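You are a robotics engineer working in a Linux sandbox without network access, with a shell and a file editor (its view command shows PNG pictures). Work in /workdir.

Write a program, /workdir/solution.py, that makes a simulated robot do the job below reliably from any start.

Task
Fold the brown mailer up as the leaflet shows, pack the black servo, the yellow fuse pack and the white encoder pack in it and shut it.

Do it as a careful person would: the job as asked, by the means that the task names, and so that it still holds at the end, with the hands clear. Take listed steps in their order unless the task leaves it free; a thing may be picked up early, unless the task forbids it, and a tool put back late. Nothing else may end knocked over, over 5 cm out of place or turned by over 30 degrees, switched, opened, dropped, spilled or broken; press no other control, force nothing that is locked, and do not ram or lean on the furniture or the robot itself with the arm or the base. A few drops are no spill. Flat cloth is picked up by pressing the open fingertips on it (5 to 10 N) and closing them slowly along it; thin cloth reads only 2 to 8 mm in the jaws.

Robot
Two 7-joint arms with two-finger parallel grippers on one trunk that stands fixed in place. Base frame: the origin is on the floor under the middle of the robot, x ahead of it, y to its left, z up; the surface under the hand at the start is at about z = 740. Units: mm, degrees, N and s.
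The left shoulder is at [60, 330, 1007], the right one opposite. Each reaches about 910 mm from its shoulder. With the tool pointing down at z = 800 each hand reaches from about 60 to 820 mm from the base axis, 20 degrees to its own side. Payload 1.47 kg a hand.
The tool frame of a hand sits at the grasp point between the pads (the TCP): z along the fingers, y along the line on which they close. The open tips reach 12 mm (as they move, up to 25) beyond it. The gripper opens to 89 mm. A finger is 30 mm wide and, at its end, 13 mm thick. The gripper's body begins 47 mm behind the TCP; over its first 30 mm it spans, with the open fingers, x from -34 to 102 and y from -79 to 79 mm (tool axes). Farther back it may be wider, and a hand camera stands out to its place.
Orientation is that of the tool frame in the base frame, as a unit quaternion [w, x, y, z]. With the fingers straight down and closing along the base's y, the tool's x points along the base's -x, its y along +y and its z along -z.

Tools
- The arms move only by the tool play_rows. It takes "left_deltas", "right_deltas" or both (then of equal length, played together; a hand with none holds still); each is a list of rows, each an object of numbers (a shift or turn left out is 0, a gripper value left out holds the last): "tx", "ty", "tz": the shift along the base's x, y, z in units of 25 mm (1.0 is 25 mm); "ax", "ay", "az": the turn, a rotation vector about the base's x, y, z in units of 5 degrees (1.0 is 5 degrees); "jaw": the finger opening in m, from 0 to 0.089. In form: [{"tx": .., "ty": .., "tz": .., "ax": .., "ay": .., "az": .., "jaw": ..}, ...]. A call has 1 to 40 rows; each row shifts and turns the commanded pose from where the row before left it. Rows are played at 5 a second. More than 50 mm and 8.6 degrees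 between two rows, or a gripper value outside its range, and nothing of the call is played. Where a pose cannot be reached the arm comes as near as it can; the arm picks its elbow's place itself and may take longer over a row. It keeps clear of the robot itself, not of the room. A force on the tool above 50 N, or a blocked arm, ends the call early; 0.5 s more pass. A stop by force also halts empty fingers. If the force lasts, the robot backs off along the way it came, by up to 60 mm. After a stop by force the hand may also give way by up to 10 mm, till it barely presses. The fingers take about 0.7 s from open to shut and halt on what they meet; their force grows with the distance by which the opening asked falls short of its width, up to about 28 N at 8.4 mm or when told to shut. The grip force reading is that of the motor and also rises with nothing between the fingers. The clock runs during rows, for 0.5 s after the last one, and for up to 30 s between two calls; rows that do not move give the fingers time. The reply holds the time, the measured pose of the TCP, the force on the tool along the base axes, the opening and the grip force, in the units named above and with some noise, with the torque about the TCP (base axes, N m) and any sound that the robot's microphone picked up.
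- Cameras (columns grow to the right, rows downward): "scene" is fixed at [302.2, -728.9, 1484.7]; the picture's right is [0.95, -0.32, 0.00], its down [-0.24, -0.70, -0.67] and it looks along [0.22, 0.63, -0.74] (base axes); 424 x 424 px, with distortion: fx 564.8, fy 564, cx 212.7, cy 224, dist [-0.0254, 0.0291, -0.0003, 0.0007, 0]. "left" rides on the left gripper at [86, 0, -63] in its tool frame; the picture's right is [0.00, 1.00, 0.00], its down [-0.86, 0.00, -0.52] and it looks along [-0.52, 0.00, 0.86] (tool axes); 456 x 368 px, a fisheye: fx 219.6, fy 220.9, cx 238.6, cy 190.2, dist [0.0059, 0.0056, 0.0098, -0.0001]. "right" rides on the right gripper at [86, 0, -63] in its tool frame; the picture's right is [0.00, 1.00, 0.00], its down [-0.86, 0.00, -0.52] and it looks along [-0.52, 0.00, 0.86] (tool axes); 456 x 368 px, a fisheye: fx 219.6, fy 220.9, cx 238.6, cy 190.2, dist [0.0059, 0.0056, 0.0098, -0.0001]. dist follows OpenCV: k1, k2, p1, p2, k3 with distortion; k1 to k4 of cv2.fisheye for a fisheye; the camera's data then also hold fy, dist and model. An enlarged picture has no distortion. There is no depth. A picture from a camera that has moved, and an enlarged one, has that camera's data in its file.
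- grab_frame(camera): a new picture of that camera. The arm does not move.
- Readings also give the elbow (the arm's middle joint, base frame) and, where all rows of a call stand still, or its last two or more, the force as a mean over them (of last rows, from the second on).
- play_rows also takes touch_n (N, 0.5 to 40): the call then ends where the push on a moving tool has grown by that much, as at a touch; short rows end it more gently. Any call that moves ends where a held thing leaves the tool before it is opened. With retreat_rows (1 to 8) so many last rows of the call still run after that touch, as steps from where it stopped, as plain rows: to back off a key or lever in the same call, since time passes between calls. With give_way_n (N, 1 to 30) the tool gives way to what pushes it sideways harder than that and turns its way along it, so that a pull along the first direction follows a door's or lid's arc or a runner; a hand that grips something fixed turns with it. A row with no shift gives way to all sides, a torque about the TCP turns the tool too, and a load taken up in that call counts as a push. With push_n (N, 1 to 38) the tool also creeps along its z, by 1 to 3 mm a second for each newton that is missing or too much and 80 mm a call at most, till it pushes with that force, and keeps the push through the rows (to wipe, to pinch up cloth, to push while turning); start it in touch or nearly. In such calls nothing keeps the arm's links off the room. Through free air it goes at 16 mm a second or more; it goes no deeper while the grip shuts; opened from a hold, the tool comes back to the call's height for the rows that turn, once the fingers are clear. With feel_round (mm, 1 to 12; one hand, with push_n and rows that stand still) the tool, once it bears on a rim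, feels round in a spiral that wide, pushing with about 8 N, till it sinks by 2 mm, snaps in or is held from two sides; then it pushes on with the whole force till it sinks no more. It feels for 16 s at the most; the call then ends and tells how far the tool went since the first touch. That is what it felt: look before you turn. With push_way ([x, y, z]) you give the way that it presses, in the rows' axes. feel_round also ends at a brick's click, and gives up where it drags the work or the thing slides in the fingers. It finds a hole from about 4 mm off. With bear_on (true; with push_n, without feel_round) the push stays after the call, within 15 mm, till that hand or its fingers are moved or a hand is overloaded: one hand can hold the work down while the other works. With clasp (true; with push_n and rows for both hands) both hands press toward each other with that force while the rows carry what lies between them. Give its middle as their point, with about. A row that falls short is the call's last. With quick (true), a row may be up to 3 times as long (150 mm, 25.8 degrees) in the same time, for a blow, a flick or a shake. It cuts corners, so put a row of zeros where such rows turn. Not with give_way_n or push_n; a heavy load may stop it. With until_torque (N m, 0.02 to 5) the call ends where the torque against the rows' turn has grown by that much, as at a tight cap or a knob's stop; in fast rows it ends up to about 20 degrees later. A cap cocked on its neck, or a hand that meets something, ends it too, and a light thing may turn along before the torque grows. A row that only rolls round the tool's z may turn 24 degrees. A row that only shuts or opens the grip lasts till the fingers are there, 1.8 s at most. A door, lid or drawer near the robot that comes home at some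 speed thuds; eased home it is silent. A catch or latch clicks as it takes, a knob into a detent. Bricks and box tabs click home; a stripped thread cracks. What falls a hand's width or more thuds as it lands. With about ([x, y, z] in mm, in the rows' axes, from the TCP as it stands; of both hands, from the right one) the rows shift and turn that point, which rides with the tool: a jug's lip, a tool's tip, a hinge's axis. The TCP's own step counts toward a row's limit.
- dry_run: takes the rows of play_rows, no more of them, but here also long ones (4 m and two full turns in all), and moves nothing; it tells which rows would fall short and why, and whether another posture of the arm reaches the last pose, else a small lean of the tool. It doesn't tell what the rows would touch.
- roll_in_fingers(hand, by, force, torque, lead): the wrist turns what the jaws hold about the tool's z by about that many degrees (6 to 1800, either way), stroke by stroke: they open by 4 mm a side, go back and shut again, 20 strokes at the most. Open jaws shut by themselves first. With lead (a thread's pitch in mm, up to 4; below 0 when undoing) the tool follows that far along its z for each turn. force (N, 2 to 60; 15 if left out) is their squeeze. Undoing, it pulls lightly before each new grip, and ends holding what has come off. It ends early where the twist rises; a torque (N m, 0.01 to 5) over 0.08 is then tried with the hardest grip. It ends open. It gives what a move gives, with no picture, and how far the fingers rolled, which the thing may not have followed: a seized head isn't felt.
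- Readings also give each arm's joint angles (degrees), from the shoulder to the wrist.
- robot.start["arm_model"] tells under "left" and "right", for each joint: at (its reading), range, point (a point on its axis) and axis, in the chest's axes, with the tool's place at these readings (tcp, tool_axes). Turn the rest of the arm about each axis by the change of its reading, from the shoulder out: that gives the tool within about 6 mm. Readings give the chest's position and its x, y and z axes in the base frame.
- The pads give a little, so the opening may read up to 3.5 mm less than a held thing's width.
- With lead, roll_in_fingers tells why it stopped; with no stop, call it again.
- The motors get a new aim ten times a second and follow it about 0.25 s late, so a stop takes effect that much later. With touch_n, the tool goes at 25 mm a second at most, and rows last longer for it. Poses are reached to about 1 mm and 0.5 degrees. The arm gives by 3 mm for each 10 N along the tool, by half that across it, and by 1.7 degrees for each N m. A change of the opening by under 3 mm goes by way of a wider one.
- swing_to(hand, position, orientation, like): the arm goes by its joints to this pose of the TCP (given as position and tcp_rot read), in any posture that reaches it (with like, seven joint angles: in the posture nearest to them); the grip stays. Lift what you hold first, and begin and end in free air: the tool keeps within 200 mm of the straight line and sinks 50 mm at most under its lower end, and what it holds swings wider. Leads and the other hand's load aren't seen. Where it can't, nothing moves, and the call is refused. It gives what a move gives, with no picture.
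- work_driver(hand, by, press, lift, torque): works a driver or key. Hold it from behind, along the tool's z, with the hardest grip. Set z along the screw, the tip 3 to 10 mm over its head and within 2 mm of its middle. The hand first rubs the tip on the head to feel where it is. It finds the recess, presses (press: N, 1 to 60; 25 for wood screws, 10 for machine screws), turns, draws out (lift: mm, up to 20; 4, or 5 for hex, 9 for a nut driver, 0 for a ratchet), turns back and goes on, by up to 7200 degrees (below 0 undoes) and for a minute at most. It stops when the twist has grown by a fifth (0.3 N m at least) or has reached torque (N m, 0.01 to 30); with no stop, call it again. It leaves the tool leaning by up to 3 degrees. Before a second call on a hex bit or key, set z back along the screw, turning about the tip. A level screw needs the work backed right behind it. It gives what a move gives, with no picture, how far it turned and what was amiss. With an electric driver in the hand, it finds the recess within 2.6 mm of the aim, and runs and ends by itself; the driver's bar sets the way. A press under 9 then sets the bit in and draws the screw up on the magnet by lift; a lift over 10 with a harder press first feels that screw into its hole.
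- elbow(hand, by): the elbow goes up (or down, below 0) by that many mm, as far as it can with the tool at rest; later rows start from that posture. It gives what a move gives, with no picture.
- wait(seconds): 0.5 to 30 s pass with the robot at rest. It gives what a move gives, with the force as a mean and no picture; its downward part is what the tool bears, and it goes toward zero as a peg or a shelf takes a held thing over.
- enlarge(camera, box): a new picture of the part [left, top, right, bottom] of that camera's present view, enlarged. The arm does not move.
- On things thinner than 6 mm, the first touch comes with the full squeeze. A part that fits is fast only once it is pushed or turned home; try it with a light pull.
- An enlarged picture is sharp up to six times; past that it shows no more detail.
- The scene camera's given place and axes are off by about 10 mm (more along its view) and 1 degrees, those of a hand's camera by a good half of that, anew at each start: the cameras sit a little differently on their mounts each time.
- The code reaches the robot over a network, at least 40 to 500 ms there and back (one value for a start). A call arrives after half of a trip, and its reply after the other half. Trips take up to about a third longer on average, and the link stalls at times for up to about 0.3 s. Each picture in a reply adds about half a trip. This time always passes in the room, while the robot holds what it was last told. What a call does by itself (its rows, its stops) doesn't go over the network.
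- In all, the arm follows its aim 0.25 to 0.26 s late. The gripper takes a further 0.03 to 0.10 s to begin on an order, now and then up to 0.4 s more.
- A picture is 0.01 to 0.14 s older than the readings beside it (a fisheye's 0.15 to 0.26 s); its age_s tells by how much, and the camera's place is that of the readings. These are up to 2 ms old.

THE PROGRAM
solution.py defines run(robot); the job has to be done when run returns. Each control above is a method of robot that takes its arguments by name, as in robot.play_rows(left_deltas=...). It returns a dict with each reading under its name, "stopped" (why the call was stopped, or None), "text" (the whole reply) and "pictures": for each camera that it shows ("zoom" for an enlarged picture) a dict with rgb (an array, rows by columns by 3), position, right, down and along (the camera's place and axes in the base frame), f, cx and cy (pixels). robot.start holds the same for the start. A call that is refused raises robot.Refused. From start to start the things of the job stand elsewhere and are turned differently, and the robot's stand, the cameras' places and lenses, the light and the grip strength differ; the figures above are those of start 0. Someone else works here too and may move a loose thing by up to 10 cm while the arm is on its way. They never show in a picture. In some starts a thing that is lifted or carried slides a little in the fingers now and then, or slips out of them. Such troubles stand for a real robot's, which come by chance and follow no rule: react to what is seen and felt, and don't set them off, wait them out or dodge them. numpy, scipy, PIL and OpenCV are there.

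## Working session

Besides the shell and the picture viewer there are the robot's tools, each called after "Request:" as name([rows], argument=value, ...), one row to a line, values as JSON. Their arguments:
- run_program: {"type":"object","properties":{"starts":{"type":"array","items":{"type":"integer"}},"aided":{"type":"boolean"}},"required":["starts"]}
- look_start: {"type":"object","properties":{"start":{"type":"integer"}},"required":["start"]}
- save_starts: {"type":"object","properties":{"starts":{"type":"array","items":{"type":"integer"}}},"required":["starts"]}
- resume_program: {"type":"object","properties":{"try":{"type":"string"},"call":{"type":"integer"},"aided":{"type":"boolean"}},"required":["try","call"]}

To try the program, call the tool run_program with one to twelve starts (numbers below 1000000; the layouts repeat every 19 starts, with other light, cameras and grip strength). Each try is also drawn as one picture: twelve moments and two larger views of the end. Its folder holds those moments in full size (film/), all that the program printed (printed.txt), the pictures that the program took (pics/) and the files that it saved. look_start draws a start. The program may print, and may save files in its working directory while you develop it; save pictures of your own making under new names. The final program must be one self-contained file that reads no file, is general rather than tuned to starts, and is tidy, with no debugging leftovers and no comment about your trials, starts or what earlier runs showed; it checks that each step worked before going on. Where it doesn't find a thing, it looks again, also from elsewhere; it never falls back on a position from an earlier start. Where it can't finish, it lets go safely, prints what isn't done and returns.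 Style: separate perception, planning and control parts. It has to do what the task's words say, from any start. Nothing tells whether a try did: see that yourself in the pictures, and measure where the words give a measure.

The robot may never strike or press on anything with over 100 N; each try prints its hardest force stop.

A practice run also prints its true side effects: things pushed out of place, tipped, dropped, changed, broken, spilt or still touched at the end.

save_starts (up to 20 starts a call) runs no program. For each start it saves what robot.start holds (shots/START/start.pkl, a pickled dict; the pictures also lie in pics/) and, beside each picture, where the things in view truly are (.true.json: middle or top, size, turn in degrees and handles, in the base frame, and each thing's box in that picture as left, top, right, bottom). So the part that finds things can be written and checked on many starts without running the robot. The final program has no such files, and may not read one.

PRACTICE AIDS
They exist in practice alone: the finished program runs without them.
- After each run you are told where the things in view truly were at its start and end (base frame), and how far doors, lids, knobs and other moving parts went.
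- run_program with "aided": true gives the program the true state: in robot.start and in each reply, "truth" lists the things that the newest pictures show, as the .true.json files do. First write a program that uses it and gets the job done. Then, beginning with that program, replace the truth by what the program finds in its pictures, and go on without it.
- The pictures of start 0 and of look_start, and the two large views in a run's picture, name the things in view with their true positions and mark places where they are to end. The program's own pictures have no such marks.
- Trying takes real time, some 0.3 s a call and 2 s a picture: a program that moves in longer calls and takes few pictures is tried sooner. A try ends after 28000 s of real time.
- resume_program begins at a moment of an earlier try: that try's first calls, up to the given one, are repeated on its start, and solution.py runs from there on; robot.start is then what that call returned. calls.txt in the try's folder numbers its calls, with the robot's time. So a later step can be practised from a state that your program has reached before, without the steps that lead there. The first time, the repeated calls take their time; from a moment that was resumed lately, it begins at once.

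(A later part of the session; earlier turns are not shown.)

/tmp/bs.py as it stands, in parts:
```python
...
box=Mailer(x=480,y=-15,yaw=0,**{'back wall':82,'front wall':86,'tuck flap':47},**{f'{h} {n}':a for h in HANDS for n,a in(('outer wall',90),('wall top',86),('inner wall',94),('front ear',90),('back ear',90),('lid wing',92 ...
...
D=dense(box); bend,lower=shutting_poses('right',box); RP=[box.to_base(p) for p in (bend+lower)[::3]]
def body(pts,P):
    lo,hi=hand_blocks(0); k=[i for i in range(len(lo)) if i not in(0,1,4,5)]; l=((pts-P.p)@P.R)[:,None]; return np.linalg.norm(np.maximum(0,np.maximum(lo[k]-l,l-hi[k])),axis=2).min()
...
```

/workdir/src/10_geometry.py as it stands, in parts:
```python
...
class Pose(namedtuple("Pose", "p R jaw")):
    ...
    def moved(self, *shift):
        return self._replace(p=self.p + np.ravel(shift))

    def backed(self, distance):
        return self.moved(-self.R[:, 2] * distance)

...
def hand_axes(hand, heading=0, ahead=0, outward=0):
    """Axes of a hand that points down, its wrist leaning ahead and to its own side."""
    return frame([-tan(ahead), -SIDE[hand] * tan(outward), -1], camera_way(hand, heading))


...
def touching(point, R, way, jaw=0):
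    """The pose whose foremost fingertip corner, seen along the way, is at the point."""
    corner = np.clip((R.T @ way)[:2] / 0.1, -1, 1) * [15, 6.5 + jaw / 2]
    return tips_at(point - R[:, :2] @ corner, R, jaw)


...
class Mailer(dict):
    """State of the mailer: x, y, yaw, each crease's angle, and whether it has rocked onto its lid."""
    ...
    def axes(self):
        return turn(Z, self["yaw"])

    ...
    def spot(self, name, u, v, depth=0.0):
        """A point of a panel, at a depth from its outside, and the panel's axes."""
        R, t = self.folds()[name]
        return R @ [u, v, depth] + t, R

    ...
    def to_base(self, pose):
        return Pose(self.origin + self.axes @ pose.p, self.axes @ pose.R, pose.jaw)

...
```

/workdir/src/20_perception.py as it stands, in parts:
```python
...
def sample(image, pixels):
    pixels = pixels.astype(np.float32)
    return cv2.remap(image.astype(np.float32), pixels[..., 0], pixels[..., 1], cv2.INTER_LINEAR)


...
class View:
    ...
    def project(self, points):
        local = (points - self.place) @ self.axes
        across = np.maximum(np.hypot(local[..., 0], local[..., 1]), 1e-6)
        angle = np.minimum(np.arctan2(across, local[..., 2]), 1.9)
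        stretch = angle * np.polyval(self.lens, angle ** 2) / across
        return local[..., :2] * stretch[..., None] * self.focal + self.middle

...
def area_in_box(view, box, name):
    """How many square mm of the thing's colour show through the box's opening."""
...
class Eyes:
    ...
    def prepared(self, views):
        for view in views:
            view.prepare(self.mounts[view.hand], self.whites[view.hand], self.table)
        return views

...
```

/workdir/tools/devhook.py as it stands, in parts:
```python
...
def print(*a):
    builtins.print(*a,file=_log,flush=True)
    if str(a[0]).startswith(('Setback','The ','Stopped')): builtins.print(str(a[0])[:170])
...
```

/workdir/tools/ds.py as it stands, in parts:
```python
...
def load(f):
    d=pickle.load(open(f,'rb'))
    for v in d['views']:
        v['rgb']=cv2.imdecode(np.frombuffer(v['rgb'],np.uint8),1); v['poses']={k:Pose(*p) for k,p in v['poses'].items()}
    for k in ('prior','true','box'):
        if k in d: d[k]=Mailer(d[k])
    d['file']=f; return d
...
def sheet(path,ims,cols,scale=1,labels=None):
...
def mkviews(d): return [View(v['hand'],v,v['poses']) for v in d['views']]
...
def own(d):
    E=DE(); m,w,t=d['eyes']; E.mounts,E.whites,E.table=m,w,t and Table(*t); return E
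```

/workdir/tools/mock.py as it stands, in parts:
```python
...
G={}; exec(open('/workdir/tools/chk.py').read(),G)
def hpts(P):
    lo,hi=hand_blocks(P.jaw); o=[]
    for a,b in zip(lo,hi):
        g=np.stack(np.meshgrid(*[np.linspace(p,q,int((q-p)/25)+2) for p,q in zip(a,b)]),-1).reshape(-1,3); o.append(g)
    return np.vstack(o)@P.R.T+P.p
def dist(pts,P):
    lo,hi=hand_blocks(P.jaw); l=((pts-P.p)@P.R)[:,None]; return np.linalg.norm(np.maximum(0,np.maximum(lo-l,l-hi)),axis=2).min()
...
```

```bash
cd /workdir; cat > /tmp/a.py <<'E'
exec(open('/workdir/tools/ds.py').read())
ims=[];L=[]
for f in '054_start9/v033 056_start15/v040 056_start18/v048 056_start8/v046 054_start10/v047'.split():
    d=load(glob.glob(f'/workdir/runs/{f}_*.pkl')[0]); box=Mailer(d['box']); V=own(d).prepared(mkviews(d))
    for r,w in zip(d['views'],V):
        u, v = np.meshgrid(np.arange(-50, 51, 2.0), np.arange(-76, 77, 2.0)); px=w.project(np.dstack([u, v, np.full_like(u, 21)]) @ box.axes.T + box.origin)
        red, yellow, light = (sample(image, px) for image in (w.red, w.yellow, w.light)); light /= np.percentile(w.light[w.usable], 60)
        ims.append(np.vstack([np.uint8(np.clip(150*(sample(r['rgb'],px)/np.percentile(w.light[w.usable],60))**0.6,0,255)),np.uint8(255*np.dstack([red<0.13,yellow<0.25,light>0.4]))])); L.append(int(area_in_box(w,box,'white encoder pack')))
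sheet('/tmp/a.png',ims,10,3,L)
E
python3 /tmp/a.py
```

```text
(no output)
```

View /tmp/a.png

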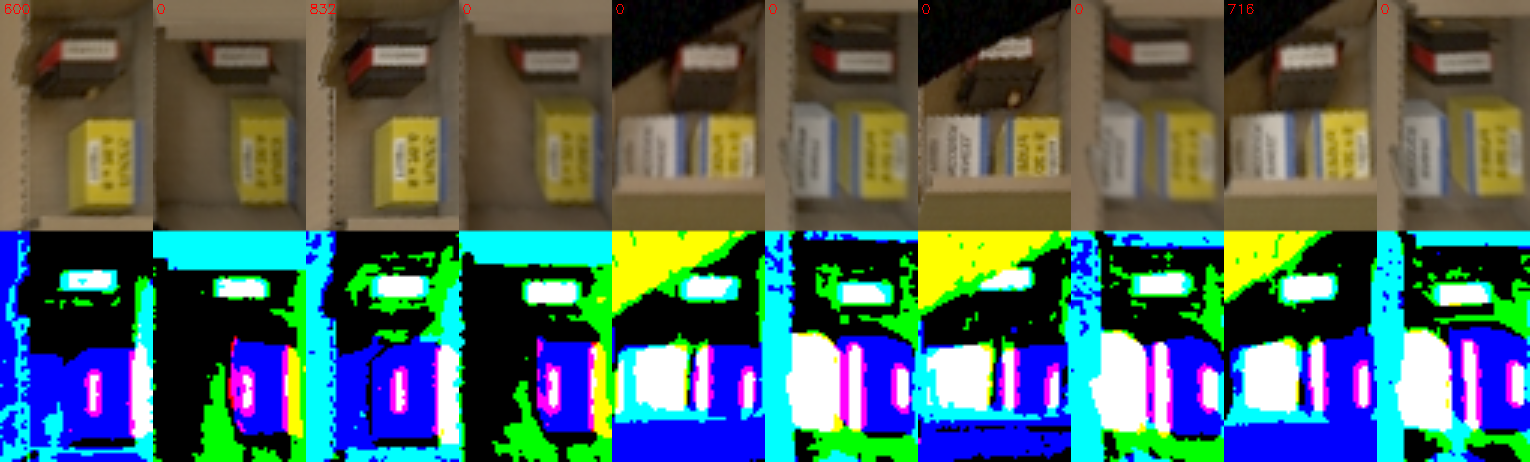

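```bash
cd /workdir; sed -i '/^for head,ahead/,$d; s/bend,lower=shutting_poses(.right.,box)/bend,lower=bending_poses("right",box),lowering_poses("right",box)/' /tmp/bs.py; cat >> /tmp/bs.py <<'E'
res=[]
for head,ahead,outw,v,u in itertools.product(range(170,241,10),range(10,41,5),range(30,61,5),(35,50,60),(86,96)):
    R=hand_axes('left',head,ahead,outw)
    pt,ax=box.spot('back wall',u,v); P=box.to_base(touching(pt,R,ax[:,2])); h=hpts(P)
    if h[:,2].min()<749 or body(D[::2],P)<9: continue
    w=P.backed(230).p-[60,330,1007]
    res.append((np.linalg.norm(w),head,ahead,outw,v,u,P,h))
for vv in (35,50,60):
  for d,head,ahead,outw,v,u,P,h in sorted([r for r in res if r[4]==vv],key=lambda r:r[0])[:4]:
    q,e=G['natural']('left',P.moved(50,-10,0).p,P.R)
    print('%.0f'%d,head,ahead,outw,v,u,'body %.0f table %.0f hands %.0f'%(body(D,P),h[:,2].min()-740,min(dist(h,r) for r in RP)),np.round(q).astype(int).tolist(),round(e,1))
E
python3 /tmp/bs.py; grep -B3 -A2 "t446" runs/056_start7/log.txt | cut -c1-100; grep -n " 44[0-9]\.[0-9] s\| 45[0-3]\.[0-9] s" runs/056_start7/calls.txt
```

```text
582 200 25 55 35 96 body 8 table 11 hands 39 [-1, 53, 19, 82, 47, 64, -11] 0.0
613 210 35 55 35 96 body 9 table 13 hands 57 [1, 60, 17, 70, 42, 74, 4] 0.0
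623 210 35 50 35 96 body 10 table 17 hands 59 [3, 62, 17, 65, 37, 77, 13] 0.0
629 210 40 55 35 96 body 13 table 12 hands 63 [2, 65, 17, 61, 40, 81, 8] 0.0
538 230 10 55 50 96 body 8 table 19 hands 71 [-5, 46, 21, 96, 55, 52, 4] 0.0
539 220 10 55 50 96 body 9 table 15 hands 61 [-5, 46, 21, 95, 55, 52, -5] 0.0
548 230 15 60 50 96 body 9 table 10 hands 78 [-5, 49, 20, 92, 57, 58, -1] 0.0
551 230 15 55 50 96 body 9 table 15 hands 77 [-4, 48, 20, 92, 51, 56, 9] 0.0
537 230 10 55 60 96 body 17 table 19 hands 73 [-6, 46, 21, 96, 54, 53, 4] 0.0
537 210 10 55 60 96 body 13 table 13 hands 60 [-6, 46, 21, 96, 54, 53, -13] 0.0
537 230 10 55 60 86 body 14 table 9 hands 80 [-6, 47, 21, 96, 55, 52, 3] 0.0
537 220 10 55 60 96 body 16 table 15 hands 67 [-6, 46, 21, 96, 54, 53, -5] 0.0
## roll the left side in t432
   swing right [-2, -18, 4, 133, 2, 65, 91] [10, -18, -7, 133, -2, 65, -71] 4.1s
   swing left [9, -18, -6, 132, -2, 65, -92] [9, -18, -5, 133, -2, 65, -111] 1.4s
   ! t446 ['right hand out of reach, approached as far as the arm can: row 8 (row 8: the arm is stre
  v26 t446 ag0.91 (506.9,-21.3,0.2) Lfe=94 Lbe=92 Rfe=94 Rbe=96 bw=57 fw=85 | err [-1.5 -0.6 -0.2] R
  v27 t456 ag0.85 (502.6,-20.4,0.2) Lfe=94 Lbe=92 Rfe=94 Rbe=96 bw=88 fw=85 | err [-0.8 -0.3  0.1] R
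   ! t479 ['stopped in row 4 (left hand): the held thing left the tool; the commanded pose is now th
190:190 440.0 s swing_to
191:191 442.2 s play_rows
192:192 443.6 s swing_to
193:193 446.3 s play_rows
194:194 446.6 s grab_frame
195:195 447.1 s grab_frame
196:196 450.2 s play_rows
197:197 452.4 s play_rows
```

```bash
cd /workdir && ls && wc -l src/*.py tools/*.py && cat tools/mk.sh
```

```text
old
pics
runs
shots
solution.py
src
start0
tmp
tools
   298 src/10_geometry.py
   524 src/20_perception.py
   334 src/30_planning.py
   170 src/40_control.py
   617 src/50_job.py
    89 tools/chk.py
    38 tools/devhook.py
    43 tools/ds.py
     9 tools/ed.py
    13 tools/errs.py
    54 tools/eyehook.py
   104 tools/lib0.py
    69 tools/lib1.py
     6 tools/mkcache.py
    94 tools/mock.py
    10 tools/mont.py
    11 tools/rect.py
    19 tools/scan.py
    29 tools/shutlog.py
     4 tools/state.py
    18 tools/summ.py
    13 tools/t_inbox.py
    39 tools/t_things.py
    13 tools/t_track.py
    16 tools/t_track2.py
    51 tools/truthhook.py
  2685 total
cd /workdir
case "$1" in
 truth) cat src/*.py tools/devhook.py tools/truthhook.py;;
 dev) cat src/*.py tools/devhook.py tools/eyehook.py;;
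 *) cat src/*.py;;
esac > solution.py
[ -n "$2" ] && cat $2 >> solution.py
python3 -c "import ast;ast.parse(open('solution.py').read())"
```

```bash
cd /workdir && cat src/10_geometry.py
```

```text
"""Folds a roll-end mailer from its flat blank, packs three things in it and shuts it.

Units are mm, degrees and N. The mailer's frame has its origin on the table under the middle
of the base panel, with u toward the lid, v to the left and z up.
"""
import itertools
from collections import namedtuple

import cv2
import numpy as np
from scipy.ndimage import median_filter
from scipy.spatial.transform import Rotation


# =============================================================================================
# Geometry and models
# =============================================================================================

X, Y, Z = np.eye(3)
TABLE_Z = 740.0
HANDS = ("left", "right")
SIDE = {"left": 1, "right": -1}
OTHER = {"left": "right", "right": "left"}


class Setback(Exception):
    """A step went wrong in a way that another attempt may mend."""


class Unfinished(Exception):
    """The job can't be carried on."""


def sin(degrees):
    return np.sin(np.radians(degrees))


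def cos(degrees):
    return np.cos(np.radians(degrees))


def tan(degrees):
    return np.tan(np.radians(degrees))


def wrap(degrees, period=360):
    return (degrees + period / 2) % period - period / 2


def ramp(x, keys, values):
    return float(np.interp(x, keys, values))


def unit(vector):
    vector = np.asarray(vector, float)
    return vector / np.linalg.norm(vector, axis=-1, keepdims=True)


def turn(axis, degrees=1.0):
    """Rotation matrix of the rotation vector axis * degrees."""
    return cv2.Rodrigues(np.radians(np.asarray(axis, float) * degrees))[0]


def rotation_vector(matrix):
    return Rotation.from_matrix(matrix).as_rotvec(degrees=True)


def frame(z, x):
    """Right-handed axes with the given z and with x as near to the given one as can be."""
    z = unit(z)
    x = unit(np.asarray(x, float) - z * (z @ x))
    return np.column_stack([x, np.cross(z, x), z])


class Pose(namedtuple("Pose", "p R jaw")):
    """Place and axes of a tool, and the opening of its fingers (None: as it is)."""

    def moved(self, *shift):
        return self._replace(p=self.p + np.ravel(shift))

    def backed(self, distance):
        return self.moved(-self.R[:, 2] * distance)

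    def opened(self, jaw):
        return self._replace(jaw=jaw)

    def turned(self, rotation, about):
        return Pose(about + rotation @ (self.p - about), rotation @ self.R, self.jaw)


# ---- The hands

def camera_way(hand, heading):
    """Where a hand's camera stands: 0 toward the robot, 90 toward the other arm."""
    return np.array([-cos(heading), -SIDE[hand] * sin(heading), 0.0])


def hand_axes(hand, heading=0, ahead=0, outward=0):
    """Axes of a hand that points down, its wrist leaning ahead and to its own side."""
    return frame([-tan(ahead), -SIDE[hand] * tan(outward), -1], camera_way(hand, heading))


def split_axes(hand, R):
    """The lean (a level rotation vector) and the heading that make up a hand's axes."""
    axis = np.cross(-Z, R[:, 2])
    size = np.linalg.norm(axis)
    lean = axis / max(size, 1e-9) * np.degrees(np.arctan2(size, -R[2, 2]))
    x = turn(lean).T @ R[:, 0]
    return lean, np.degrees(np.arctan2(-SIDE[hand] * x[1], -x[0]))


def shoulder_way(hand, point):
    """How far a point lies from the hand's shoulder, seen from above, and at what inward angle."""
    x, y = point[0] - 60, 330 - SIDE[hand] * point[1]
    return np.hypot(x, y), np.degrees(np.arctan2(y, x))


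def least_heading(hand, point):
    """The heading at which the wrist's last joint nears its end; it has 330 degrees from there."""
    return 12 - shoulder_way(hand, point)[1]


def wound(hand, pose):
    """The pose's heading, as counted within the wrist's range."""
    low = least_heading(hand, pose.p) - 15
    return (split_axes(hand, pose.R)[1] - low) % 360 + low


def tip_reach(jaw):
    """How far the fingertips reach beyond the TCP."""
    return ramp(jaw, [0, 15, 30, 45, 60, 75, 89], [24.3, 25.2, 25.0, 23.7, 21.0, 17.3, 12.2])


def tips_at(point, R, jaw=0):
    """The pose that has the point midway between the fingertips."""
    return Pose(np.asarray(point, float) - R[:, 2] * tip_reach(jaw), R, jaw)


def touching(point, R, way, jaw=0):
    """The pose whose foremost fingertip corner, seen along the way, is at the point."""
    corner = np.clip((R.T @ way)[:2] / 0.1, -1, 1) * [15, 6.5 + jaw / 2]
    return tips_at(point - R[:, :2] @ corner, R, jaw)


def hand_blocks(jaw):
    """Corners (low, high) of blocks in the tool frame that enclose a hand."""
    tip, half = tip_reach(jaw), jaw / 2
    finger = [((-15, half, tip - 38), (15, half + 6.5, tip)),
              ((-8, half + 6.5, tip - 48), (8, half + 13, tip - 9)),
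              ((-12, half + 2, tip - 68), (12, half + 30, tip - 48)),
              ((-6, 50, -88), (6, 86, -44))]
    body = [((-20, -50, -78), (28, 50, -48)), ((-56, -45, -152), (37, 45, -78)),
            ((-45, -45, -300), (45, 45, -152)), ((36, -15, -125), (102, 15, -60))]
    blocks = np.array(finger + list(np.array(finger) * [1, -1, 1]) + body, float)
    return blocks.min(axis=1), blocks.max(axis=1)


# ---- The mailer

CARD = 2.8
HEEL = np.array([56.0, 0, 0])
Panel = namedtuple("Panel", "parent hinge axis outline")


def blank_panels():
    """The panels of the flat blank, each with the crease about which it folds up."""
    def both_halves(half):
        return half + [(u, -v) for u, v in reversed(half)]

    panels = {
        "base": Panel(None, (0, 0), Y, both_halves([(-56, 88), (56, 88)])),
        "front wall": Panel("base", (-56, 0), Y, both_halves(
            [(-108, 0.1), (-111.2, 7.8), (-119, 11), (-119, 85), (-56, 85)])),
        "back wall": Panel("base", (56, 0), -Y, both_halves([(56, 85), (119, 85)])),
        "lid": Panel("back wall", (119, 0), -Y, both_halves([(119, 77), (229, 77)])),
        "tuck flap": Panel("lid", (229, 0), -Y, both_halves(
            [(229, 72.3), (266, 72.3), (273.7, 70.8), (280.1, 66.4), (284.5, 60), (286, 52.3)]))}
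    ear = [(117, 85), (115.3, 112), (101, 137), (62.5, 137), (59.3, 134), (59.3, 85)]
    inner = [(54, 158.5), (51, 219), (41, 219), (40, 222.5), (20, 222.5), (19, 219)]
    for hand, s in SIDE.items():
        for name, parent, hinge, outline in (
                ("front ear", "front wall", 85, [(-u, v) for u, v in ear]),
                ("back ear", "back wall", 85, ear),
                ("outer wall", "base", 88, [(-58, 88), (58, 88), (58, 151.5), (-58, 151.5)]),
                ("wall top", f"{hand} outer wall", 151.5,
                 [(-55, 151.5), (55, 151.5), (55, 158.5), (-55, 158.5)]),
                ("inner wall", f"{hand} wall top", 158.5,
                 inner + [(-u, v) for u, v in reversed(inner)]),
                ("lid wing", "lid", 77, [(122, 77), (124, 88), (131, 99), (142, 111), (156, 122),
                                         (169, 130.5), (204, 130.5), (222.5, 77)])):
            panels[f"{hand} {name}"] = Panel(parent, (0, hinge * s), X * s,
                                             [(u, v * s) for u, v in outline])
    return panels


def outline_points(outline, spacing):
    """Points along a closed outline, at the card's middle depth, and the outward normal of each."""
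    corners = np.array([(u, v, CARD / 2) for u, v in outline])
    sides = np.roll(corners, -1, axis=0) - corners
    winding = np.sign(np.cross(corners, sides)[:, 2].sum())
    points, normals = [], []
    for corner, side in zip(corners, sides):
        count = int(np.linalg.norm(side) / spacing + 0.5)
        points += [corner + side * (k + 0.5) / count for k in range(count)]
        normals += [unit(np.cross(side, Z)) * winding for _ in range(count)]
    return np.array(points), np.array(normals)


def rim_points(outline, spacing):
    """The corners of an outline and points between them, at the card's middle depth."""
    corners = np.array([(u, v, CARD / 2) for u, v in outline])
    return np.vstack([np.linspace(a, b, int(np.linalg.norm(b - a) / spacing) + 1, endpoint=False)
                      for a, b in zip(corners, np.roll(corners, -1, axis=0))])


PANELS = blank_panels()
SMALL_FLAPS = [f"{hand} {name}" for hand in HANDS for name in ("front ear", "back ear", "lid wing")]
SPRINGY = ["front wall", "back wall", "lid", "tuck flap"] + SMALL_FLAPS
PANEL_POINTS = {name: outline_points(panel.outline, 10)[0] for name, panel in PANELS.items()}


class Mailer(dict):
    """State of the mailer: x, y, yaw, each crease's angle, and whether it has rocked onto its lid."""

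    def __missing__(self, key):
        return 0.0

    def but(self, changes):
        return Mailer({**self, **changes})

    @property
    def origin(self):
        return np.array([self["x"], self["y"], TABLE_Z])

    @property
    def axes(self):
        return turn(Z, self["yaw"])

    @property
    def rock(self):
        return turn(Y, self["rocked"] * self["back wall"])

    def toward(self, other, share):
        return self.but({key: self[key] + (other[key] - self[key]) * share for key in ("x", "y", "yaw")})

    def near(self, other, distance, degrees, sideways=None):
        return (abs(self["x"] - other["x"]) < distance and abs(self["yaw"] - other["yaw"]) < degrees
                and abs(self["y"] - other["y"]) < (sideways or distance))

    def folds(self):
        """For each panel, the rotation and shift from the flat blank to the mailer's frame."""
        found = {}
        for name, panel in PANELS.items():
            R, t = found.get(panel.parent, (np.eye(3), np.zeros(3)))
            hinge, fold = np.array([*panel.hinge, CARD / 2]), turn(panel.axis, self[name])
            found[name] = R @ fold, R @ (hinge - fold @ hinge) + t
        return found

    def spot(self, name, u, v, depth=0.0):
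        """A point of a panel, at a depth from its outside, and the panel's axes."""
        R, t = self.folds()[name]
        return R @ [u, v, depth] + t, R

    def placed(self):
        """For each panel, the rotation and shift from the flat blank to the base frame."""
        axes, origin = self.axes @ self.rock, self.origin + self.axes @ (HEEL - self.rock @ HEEL)
        return {name: (axes @ R, axes @ t + origin) for name, (R, t) in self.folds().items()}

    def to_base(self, pose):
        return Pose(self.origin + self.axes @ pose.p, self.axes @ pose.R, pose.jaw)

    def from_base(self, point):
        return self.axes.T @ (point - self.origin)


# ---- The things to pack

BODIES = {"black servo": (40, 36, 20), "yellow fuse pack": (56, 36, 17),
          "white encoder pack": (52, 42, 19)}


def block_corners(place, length, width, height):
    """The upper corners of a block that stands on the table at (x, y, yaw)."""
    corners = np.array([(-1, -1, 2), (1, -1, 2), (1, 1, 2), (-1, 1, 2)]) / 2 * [length, width, height]
    return corners @ turn(Z, place[2]).T + [*place[:2], TABLE_Z]


class Thing(namedtuple("Thing", "name x y yaw size")):
    """A thing at rest; its size is given along its yaw, across it and upward."""

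    @property
    def foot(self):
        return np.array([self.x, self.y, TABLE_Z])

    @property
    def rim(self):
        corners = block_corners((self.x, self.y, self.yaw), *self.size)
        return np.vstack(np.linspace(corners, np.roll(corners, 1, axis=0), 5, endpoint=False))
```

```bash
cd /workdir && cat src/30_planning.py
```

```text
# =============================================================================================
# Planning: hand poses, in the mailer's frame unless said otherwise
# =============================================================================================

def sweep(pose_at, *angles):
    """Poses along a fold, through the given angles in turn."""
    return [pose_at(a) for first, last in zip(angles, angles[1:])
            for a in np.linspace(first, last, int(abs(last - first) / 8) + 2)[1:]]


def at_least_high(pose, height):
    """In the base frame: the pose, raised to a height over the table if it is lower."""
    return pose.moved(0, 0, max(0, TABLE_Z + height - pose.p[2]))


def overview_pose(hand, x):
    """In the base frame: high over the hand's half of the table."""
    return Pose(np.array([max(x, 360), 170 * SIDE[hand], 1010.0]), hand_axes(hand), 89)


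def rest_pose(hand, heading=30):
    """In the base frame: high ahead of the shoulder, where the arm is free to turn."""
    return Pose(np.array([440, 310 * SIDE[hand], 980.0]), hand_axes(hand, heading), None)


def survey_pose(hand, box):
    """In the base frame: over the blank, looking to the hand's own side."""
    return Pose(box.origin + [20, 90 * SIDE[hand], 185], hand_axes(hand, 90), 89)


def sighting_pose(hand, spot, height=150):
    """In the base frame: the camera looks at a spot of the table from the shoulder's side."""
    way = spot - [60, 330 * SIDE[hand], TABLE_Z]
    point = spot - way * max(0, 1 - 660 / np.linalg.norm(way)) + Z * height
    return Pose(point, hand_axes(hand, max(0, least_heading(hand, point) + 8)), 89)


def search_spots(box, table):
    """Spots on both sides of the mailer, from above which the whole table can be seen."""
    return [np.array([x, box["y"] + y, TABLE_Z]) for x in (max(table.edge + 80, 370), table.edge + 290)
            for y in (250, 420, -250, -480)]


def watch_pose(hand):
    return Pose(np.array([-70, 130 * SIDE[hand], 190.0]), hand_axes(hand, ahead=-10), 0)


# ---- Pressing the blank onto the table

def drag_pose(hand, box):
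    """In the base frame: the fingertips are on the hand's side flap."""
    return tips_at(box.origin + box.axes @ [0, 130 * SIDE[hand], CARD], hand_axes(hand, 28))


def back_wall_press(hand):
    return touching([98, 15 * SIDE[hand], CARD], hand_axes(hand, 180, 5, 15), -Z)


def base_press(hand):
    return touching([46, 15 * SIDE[hand], CARD], hand_axes(hand, 180, 12), -Z, 50)


def flap_press(hand):
    return touching([0, 200 * SIDE[hand], CARD], hand_axes(hand, 270, 0, 20), -Z, 70)


# ---- Front and back wall

def under_edge(hand, edge, outward, jaw):
    """A finger on whose side the front edge rests; it stays steep while low, beside the stand."""
    R = hand_axes(hand, 0, ramp(edge[2], [0, 40], [-20, -32]), outward)
    return touching(edge + R[:, 2] * ramp(edge[2], [0, 40], [19, 14]), R, X, jaw)


def lift_pose(hand, angle):
    """Lifts the front edge so that the blank bends at the back wall's crease."""
    edge = np.array([56 - 175 * cos(angle), 25 * SIDE[hand], 175 * sin(angle)])
    return under_edge(hand, edge, ramp(angle, [0, 70], [0, 10]), 40)


def front_wall_pose(hand, box, angle):
    box, v = box.but({"front wall": angle}), 25 * SIDE[hand]
    outward = ramp(angle, [0, 110], [5, 20])
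    if angle < 58:
        return under_edge(hand, box.spot("front wall", -119, v)[0], outward, 0)
    point, axes = box.spot("front wall", -107, v)
    R = hand_axes(hand, 0, ramp(angle, [60, 120], [-30, -23]), outward)
    return touching(point, R, axes[:, 2])


def back_wall_pose(hand, box, angle):
    """Hooks under the tuck flap from the side, then pushes it on over the base."""
    box, s, R = box.but({"back wall": angle}), SIDE[hand], hand_axes(hand, 270, 0, 45)
    if angle >= 90:
        point, axes = box.spot("tuck flap", 251, 50 * s)
        return touching(point, R, axes[:, 2])
    point, axes = box.spot("tuck flap", 251, 72 * s)
    way = unit(np.cross(axes[:, 0], R[:, 2]))
    return touching(point + R[:, 2] * 30, R, way * np.sign(way @ axes[:, 2]))


# ---- Pinches that hold the box

def front_pinch(hand, box):
    point, axes = box.spot("front wall", -83, 45 * SIDE[hand], CARD / 2)
    pose = tips_at(point, axes @ frame([1, -SIDE[hand] * tan(22), 0], Y * SIDE[hand]))
    return pose.turned(box.rock, HEEL)


def corner_pinch(hand, box, panel, u, v):
    """Takes a panel that stands up slantwise, over its upper corner."""
    s = SIDE[hand]
    point, axes = box.spot(panel, u, v * s, CARD / 2)
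    return tips_at(point, axes @ frame([-1, -s, 0], [1, -s, 0]))


def lid_pinch(hand, box):
    return corner_pinch(hand, box, "lid", 215, 41)


def tuck_pinch(hand, box):
    return corner_pinch(hand, box, "tuck flap", 259, 38)


def side_pinch(hand, box):
    return tips_at([-18, 84.7 * SIDE[hand], 40], hand_axes(hand, 0, -30))


# ---- Ears and wings

def ear_pose(hand, box, end, angle):
    name = f"{hand} {end} ear"
    if end == "back":
        keys, u = [0, 45, 90, 165], 80
        tilts = [90, 75, 50, 35], [-22, -32, -27, -20], [35, 35, 25, 15]
    else:
        keys, u = [0, 90, 165], -80
        tilts = [90, 50, 35], [-12, -8, 0], [15, 15, 15]
    point, axes = box.but({name: angle}).spot(name, u, 125 * SIDE[hand])
    return touching(point, hand_axes(hand, *(ramp(angle, keys, t) for t in tilts)), axes[:, 2])


def wing_pose(hand, box, angle):
    name, s, swing = f"{hand} lid wing", SIDE[hand], ramp(angle, [0, 90, 165], [-5, 25, 48])
    R = frame([cos(35) * sin(swing), -s * cos(35) * cos(swing), -sin(35)], Z)
    point, axes = box.but({name: angle}).spot(name, 182, 117 * s)
    return touching(point, R, axes[:, 2])


# ---- Side walls

def flap_pose(hand, box, angle):
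    """Raises a side flap as a whole, a finger under its end."""
    s, keys, name = SIDE[hand], [15, 60, 90], f"{hand} inner wall"
    R = hand_axes(hand, *(ramp(angle, keys, t) for t in ([70, 40, 12], [0, -8, -14], [30, 28, 3])))
    box, u = box.but({f"{hand} outer wall": angle}), ramp(angle, keys, [-25, -20, -12])
    if angle >= 60:
        point, axes = box.spot(name, u, 200 * s)
        return touching(point, R, axes[:, 2])
    way = unit(np.cross(X, R[:, 2]))
    return touching(box.spot(name, u, 222.5 * s)[0] + R[:, 2] * 22, R, way * np.sign(way[2]))


def roll_pose(hand, box, angle):
    """The inner finger of the open hand pushes the inner wall over."""
    name = f"{hand} inner wall"
    box = box.but({f"{hand} outer wall": 91, f"{hand} wall top": angle / 2, name: angle / 2})
    point = box.spot(name, 0, 200 * SIDE[hand])[0] + [0, 36.5 * SIDE[hand], 2]
    return tips_at(point, hand_axes(hand, ramp(angle, [0, 60], [12, 0]), -14), 60)


STRADDLES = ((37.3, 100, 60.2, -14), (44.4, 90, 42.2, -14), (50.1, 90, 24.8, -10),
             (57.9, 90, 15.6, -10), (70.8, 90, 16.1, -10), (79.7, 90, 15.6, -10))


def straddle_poses(hand):
    """The hand comes down astride the side and closes, so that the inner wall swings home."""
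    return [tips_at([0, SIDE[hand] * (inside + outside) / 2, height], hand_axes(hand, 0, ahead),
                    outside - inside) for inside, outside, height, ahead in STRADDLES]


def wall_top_press(hand):
    return touching([-5, 83 * SIDE[hand], 68], hand_axes(hand, 0, -10), -Z)


# ---- The lid

TUCK_IN = 110


def astride(hand, front, back):
    """The open hand whose fingertips' inner edges are at two points of the plane v = 0."""
    span = back - front
    R = frame(np.cross(span, -Y), -SIDE[hand] * Y)
    return tips_at((front + back) / 2, R, np.linalg.norm(span))


def lid_points(box, lid, tuck):
    """Where the fingers bear on the tuck flap and on the lid."""
    box = box.but({"lid": lid, "tuck flap": tuck})
    return box.spot("tuck flap", 267, 0)[0], box.spot("lid", 191, 0)[0]


def tuck_push(hand, box, lid, tuck):
    front = lid_points(box, lid, tuck)[0] + X * ramp(lid + tuck, [88, 96], [6.5, 0])
    return astride(hand, front, front + X * ramp(tuck, [92, TUCK_IN], [62, 48]))


def backstop_pose(hand, box):
    """Fingertips behind the back wall, so that the box can't slide away under the other hand."""
    point, axes = box.spot("back wall", 86, 20 * SIDE[hand])
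    return touching(point, hand_axes(hand, 197, 38, 33), axes[:, 2])


def bending_poses(hand, box):
    """One finger bends the tuck flap in, till flap and lid stand like a roof between the fingers."""
    lid, tuck = box["lid"] + 1, box["tuck flap"]
    keys, lids, tucks = [0, 16, 60, 90], [lid, lid, 9 + lid * 0.75, 36], [tuck - 16, tuck, 90, TUCK_IN]
    return [tuck_push(hand, box, ramp(k, keys, lids), ramp(k, keys, tucks)) for k in np.linspace(0, 90, 16)]


def lowering_poses(hand, box):
    """Lowers that roof till the tuck flap's edge is inside the front wall."""
    return [astride(hand, *lid_points(box, lid, TUCK_IN)) for lid in np.linspace(36, 159 - box["back wall"], 8)]


def pressing_poses(hand, box):
    """The front finger leaves the tuck flap and the other presses the lid home."""
    front, back = lid_points(box, 159 - box["back wall"], TUCK_IN)
    free = np.array([-68, 0, 80.0])
    poses = [astride(hand, front + (free - front) * k, back) for k in (0.25, 0.5, 0.75, 1)]
    for level in (169, 174, 178):
        back = lid_points(box, level - box["back wall"], TUCK_IN)[1]
        poses.append(astride(hand, np.array([-68, 0, back[2]]), back))
    return poses


# ---- Packing

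Slot = namedtuple("Slot", "u v lengthwise lean")
SLOTS = {"black servo": Slot(3, -38, False, 8), "yellow fuse pack": Slot(27, 28, True, 15),
         "white encoder pack": Slot(-20, 28, True, 0)}
Grasp = namedtuple("Grasp", "pose width lean height")


def grasps(hand, thing, lengthwise, leans):
    """Grasps from above, in the base frame; the wrist leans toward the camera's side."""
    width = thing.size[0 if lengthwise else 1]
    for lean in leans:
        height = max(5.0, thing.size[2] - 25) + 15 * abs(sin(lean))
        for half_turn in (0, 180):
            yaw = wrap(thing.yaw + 90 * lengthwise, 180) + half_turn
            R = turn(Z, yaw) @ hand_axes(hand, 0, -lean)
            yield Grasp(tips_at(thing.foot + Z * height, R, width), width, lean, height)


def slot_pose(hand, slot, grasp):
    """Sets a thing down on its inner edge, so that the finger's link clears the side wall."""
    tilt = 11 * np.sign(slot.v)
    point = [slot.u, slot.v, CARD + grasp.height + grasp.width / 2 * abs(sin(tilt))]
    return tips_at(point, turn(X, tilt) @ hand_axes(hand, 0, -grasp.lean), grasp.width)


def clearance(poses, box, things=()):
    """How near a hand at these base-frame poses comes to the mailer's raised parts and to things."""
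    points = np.vstack([PANEL_POINTS[name] @ R.T + t for name, (R, t) in box.placed().items()]
                       + [thing.rim for thing in things])
    points, least = points[points[:, 2] > TABLE_Z + 5], np.inf
    for pose in poses:
        low, high = hand_blocks(89 if pose.jaw is None else pose.jaw)
        local = ((points - pose.p) @ pose.R)[:, None]
        outside = np.maximum(0, np.maximum(low - local, local - high))
        least = np.linalg.norm(outside, axis=2).min(initial=least)
    return least


# ---- Where the mailer is worked on

OVERHANG = 24
HANDY_X = 470
FLAT = np.vstack(list(PANEL_POINTS.values()))
ELBOW_ROOM = np.array([(u, v, 0) for s in (1, -1) for u, v in
                       [(u, 250 * s) for u in (-50, -25, 0, 25)] + [(60, 200 * s)]
                       + [(u, v * s) for u in (20, 100) for v in (120, 170)]], float)
HOOK_ROOM = np.array([(250, -v, 0) for v in range(80, 240, 30)], float)


def on_table(box, points):
    return (points @ box.axes.T + box.origin)[:, :2]


def swept_points(start, at_edge, at_back, at_work):
    """Points of the table over which the blank or a low hand will pass."""
    swept = [on_table(at_back, HOOK_ROOM), on_table(at_work, ELBOW_ROOM)]
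    for first, last, points in ((start, at_edge, FLAT), (at_edge, at_back, FLAT),
                                (at_back, at_work, FLAT[FLAT[:, 0] < 60])):
        swept += [on_table(first.toward(last, share), points) for share in np.linspace(0, 1, 8)]
    return np.vstack(swept)


def in_the_way(x, y, swept, margin=48):
    return np.hypot(*(swept - [x, y]).T).min() < margin


Places = namedtuple("Places", "at_edge at_back at_work swept")


def choose_places(start, table, things):
    """Where the front wall is raised, where the back wall, and where the box is finished."""
    plans = []
    for y_edge, y in itertools.product(range(-100, 41, 20), range(-40, 41, 20)):
        edge, far = table.edge_at(y_edge), table.far
        if y_edge > ramp(edge, [230, 380], [-70, 45]) or y_edge < ramp(edge, [280, 380], [-100, -40]):
            continue
        at_edge = Mailer(x=edge + 119 - OVERHANG, y=y_edge, yaw=table.edge_yaw)
        at_work = Mailer(x=max(min(HANDY_X, far - 230), edge + 80), y=y, yaw=0)
        at_back = at_work.but({"x": max(min(at_work["x"], far - 305), at_edge["x"])})
        swept = swept_points(start, at_edge, at_back, at_work)
        blocking = sum(in_the_way(thing.x, thing.y, swept) for thing in things)
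        plans.append((blocking * 100 + abs(y + 10) + abs(y - y_edge) / 2, len(plans),
                      Places(at_edge, at_back, at_work, swept)))
    return min(plans)[2]


def parking_spots(hand, thing, others, places, table):
    """Free places on the hand's side of the table, the handiest first."""
    handy = places.at_work.origin[:2] + [90, 300 * SIDE[hand]]
    spots = [handy + shift for shift in itertools.product(range(-200, 121, 20), range(-120, 161, 20))]
    spots = [spot for spot in spots if not in_the_way(*spot, places.swept, 65) and table.holds(spot, 50)
             and all(np.hypot(*(spot - other.foot[:2])) > 105 for other in others)]
    return sorted(spots, key=lambda spot: np.hypot(*(spot - handy))
                  + 0.3 * np.hypot(*(spot - thing.foot[:2])))
```

```bash
cd /workdir && cat src/40_control.py
```

```text
# =============================================================================================
# Control
# =============================================================================================

class Arms:
    """Plays paths of base-frame poses and keeps track of what has been commanded."""

    ROWS = 40

    def __init__(self, robot):
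        self.robot, self.reply = robot, robot.start
        self.aim = {hand: self.pose(hand) for hand in HANDS}
        self.heading = {hand: split_axes(hand, self.aim[hand].R)[1] for hand in HANDS}
        self.clicks = 0

    def pose(self, hand):
        w, x, y, z = self.reply[f"{hand}_tcp_rot"]
        return Pose(np.array(self.reply[f"{hand}_position"], float),
                    Rotation.from_quat([x, y, z, w]).as_matrix(), self.width(hand))

    def width(self, hand):
        return float(self.reply[f"{hand}_gripper_width"])

    def force(self, hand):
        return np.array(self.reply.get(f"{hand}_mean force", self.reply[f"{hand}_contact_force"]))

    def wait(self, seconds):
        self.note(self.robot.wait(seconds=seconds))

    def note(self, reply):
        self.reply = reply
        self.clicks += sum(line.count("click") for line in reply["text"].splitlines()
                           if line.startswith("heard"))

    def set_aim(self, hand, pose):
        self.aim[hand] = pose
        self.heading[hand] += wrap(split_axes(hand, pose.R)[1] - self.heading[hand])

    @staticmethod
    def spaced(start, poses, step, degrees):
        """The poses, with as many between them as the rows' lengths call for."""
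        spaced = []
        for goal in poses:
            shift, spin = goal.p - start.p, rotation_vector(goal.R @ start.R.T)
            count = int(max(np.linalg.norm(shift) / step, np.linalg.norm(spin) / degrees)) + 1
            spaced += [Pose(start.p + shift * k, turn(spin, k) @ start.R, goal.jaw)
                       for k in np.arange(1, count + 1) / count]
            start = goal
        return spaced

    @staticmethod
    def rows(start, poses):
        rows = []
        for before, after in zip([start] + poses, poses):
            values = [*(after.p - before.p) / 25, *rotation_vector(after.R @ before.R.T) / 5]
            row = {key: round(float(value), 5) for key, value
                   in zip(("tx", "ty", "tz", "ax", "ay", "az"), values) if abs(value) > 1e-5}
            if after.jaw is not None and (after is not before):
                row["jaw"] = float(np.clip(after.jaw, 0, 89)) / 1000
            rows.append(row)
        return rows

    def play(self, paths, carrying=False, **options):
        """Plays one pose a row for each given hand. Tells whether a touch ended it."""
        count = max(map(len, paths.values()))
        paths = {hand: path + path[-1:] * (count - len(path)) for hand, path in paths.items()}
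        done = 0
        while done < count:
            part = {hand: path[done:done + self.ROWS] for hand, path in paths.items()}
            rows = {f"{hand}_deltas": self.rows(self.aim[hand], part[hand]) for hand in part}
            self.note(self.robot.play_rows(**rows, **options))
            stopped = self.reply["stopped"]
            played = int(stopped.split("row ")[1].split()[0]) if stopped else self.ROWS
            for hand in part:
                for pose in part[hand][:played]:
                    self.set_aim(hand, pose)
                if stopped:
                    self.set_aim(hand, self.pose(hand))
            if not stopped:
                done += played
                self.check_reached(paths)
            elif "as much as was asked" in stopped:
                return True
            elif "held thing left" in stopped and not carrying:
                paths = {hand: self.spaced(self.aim[hand], path[done + played - 1:], 40, 8.4)
                         + path[-1:] for hand, path in paths.items()}
                done, count = 0, max(map(len, paths.values()))
            else:
                raise Setback(stopped)
        return False

    def check_reached(self, hands):
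        short = [hand for hand in hands if np.linalg.norm(self.pose(hand).p - self.aim[hand].p) > 16]
        if short and "out of reach" in self.reply["text"]:
            for hand in hands:
                self.set_aim(hand, self.pose(hand))
            raise Setback(f"the {short[0]} hand fell short")

    def follow(self, hand, poses, step=40, degrees=8.3, still=0, **options):
        path = self.spaced(self.aim[hand], poses, step, degrees)
        return self.play({hand: path + path[-1:] * still}, **options)

    def shift(self, hand, *shift, **options):
        return self.follow(hand, [self.aim[hand].moved(*shift).opened(None)], **options)

    def grip(self, hand, jaw, still=1):
        self.follow(hand, [self.aim[hand].opened(jaw)], still=still)

    def route(self, hand, goals):
        """A path through free air on which the wrist turns only within its range."""
        start, heading, path = self.aim[hand], self.heading[hand], []
        for goal in goals:
            lean, new_lean = split_axes(hand, start.R)[0], split_axes(hand, goal.R)[0]
            new = wound(hand, goal)
            count = int(max(np.linalg.norm(goal.p - start.p) / 42,
                            np.hypot(new - heading, np.linalg.norm(new_lean - lean)) / 8)) + 1
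            path += [Pose(start.p + (goal.p - start.p) * k,
                          turn(lean + (new_lean - lean) * k)
                          @ hand_axes(hand, heading + (new - heading) * k), goal.jaw)
                     for k in np.arange(1, count + 1) / count]
            start, heading = goal, new
        return self.spaced(self.aim[hand], path, 48, 8.5)

    def travel(self, goals, **options):
        """Takes each given hand through its goals in free air and lets it come to rest."""
        paths = {hand: self.route(hand, goals[hand]) for hand in goals}
        self.play({hand: path + path[-1:] for hand, path in paths.items()}, **options)
        for hand in goals:
            self.set_aim(hand, self.pose(hand))

    def reaches(self, hand, goals):
        path = self.route(hand, goals)
        path = path[::-(len(path) // self.ROWS + 2)][::-1]
        reply = self.robot.dry_run(**{f"{hand}_deltas": self.rows(self.aim[hand], path)})
        return "fall short" not in reply["text"]

    def is_twisted(self, hand):
        """Whether the arm has drifted far from the posture with the elbow straight up."""
        angles = self.reply[f"{hand}_joint angles"]
        return max(abs(angles[2]), abs(angles[4])) > 55

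    def swing(self, hand, pose):
        """Goes by the joints to a pose that points down, with the elbow straight up."""
        bearing, heading = shoulder_way(hand, pose.p)[1], wound(hand, pose)
        x, y, z, w = Rotation.from_matrix(pose.R).as_quat().tolist()
        self.note(self.robot.swing_to(
            hand=hand, position=pose.p.tolist(), orientation=[w, x, y, z],
            like=[float(bearing), -18, 0, 127, 0, 70, float(heading + bearing - 180)]))
        self.heading[hand] = heading
        self.set_aim(hand, self.pose(hand))

    def touch_down(self, hand, pose, newtons=3):
        """Lowers the hand until it meets something at about the given pose."""
        self.follow(hand, [pose.moved(0, 0, 7)])
        if not self.follow(hand, [pose.moved(0, 0, -8)], step=3, touch_n=newtons):
            raise Setback(f"the {hand} hand met nothing to press on")

    def bear_down(self, hand, newtons):
        """Keeps a push downward, with no pull to the side."""
        give = np.zeros(2)
        for still in (6, 3, 3, 3):
            rows = [{"tx": float(give[0]) / 75, "ty": float(give[1]) / 75}] * 3 + [{}] * still
            self.note(self.robot.play_rows(**{f"{hand}_deltas": rows}, push_n=newtons,
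                                           push_way=[0, 0, -1], bear_on=True))
            give = self.force(hand)[:2] / 2
            if np.linalg.norm(give) < 0.75:
                break
        self.set_aim(hand, self.pose(hand))
```

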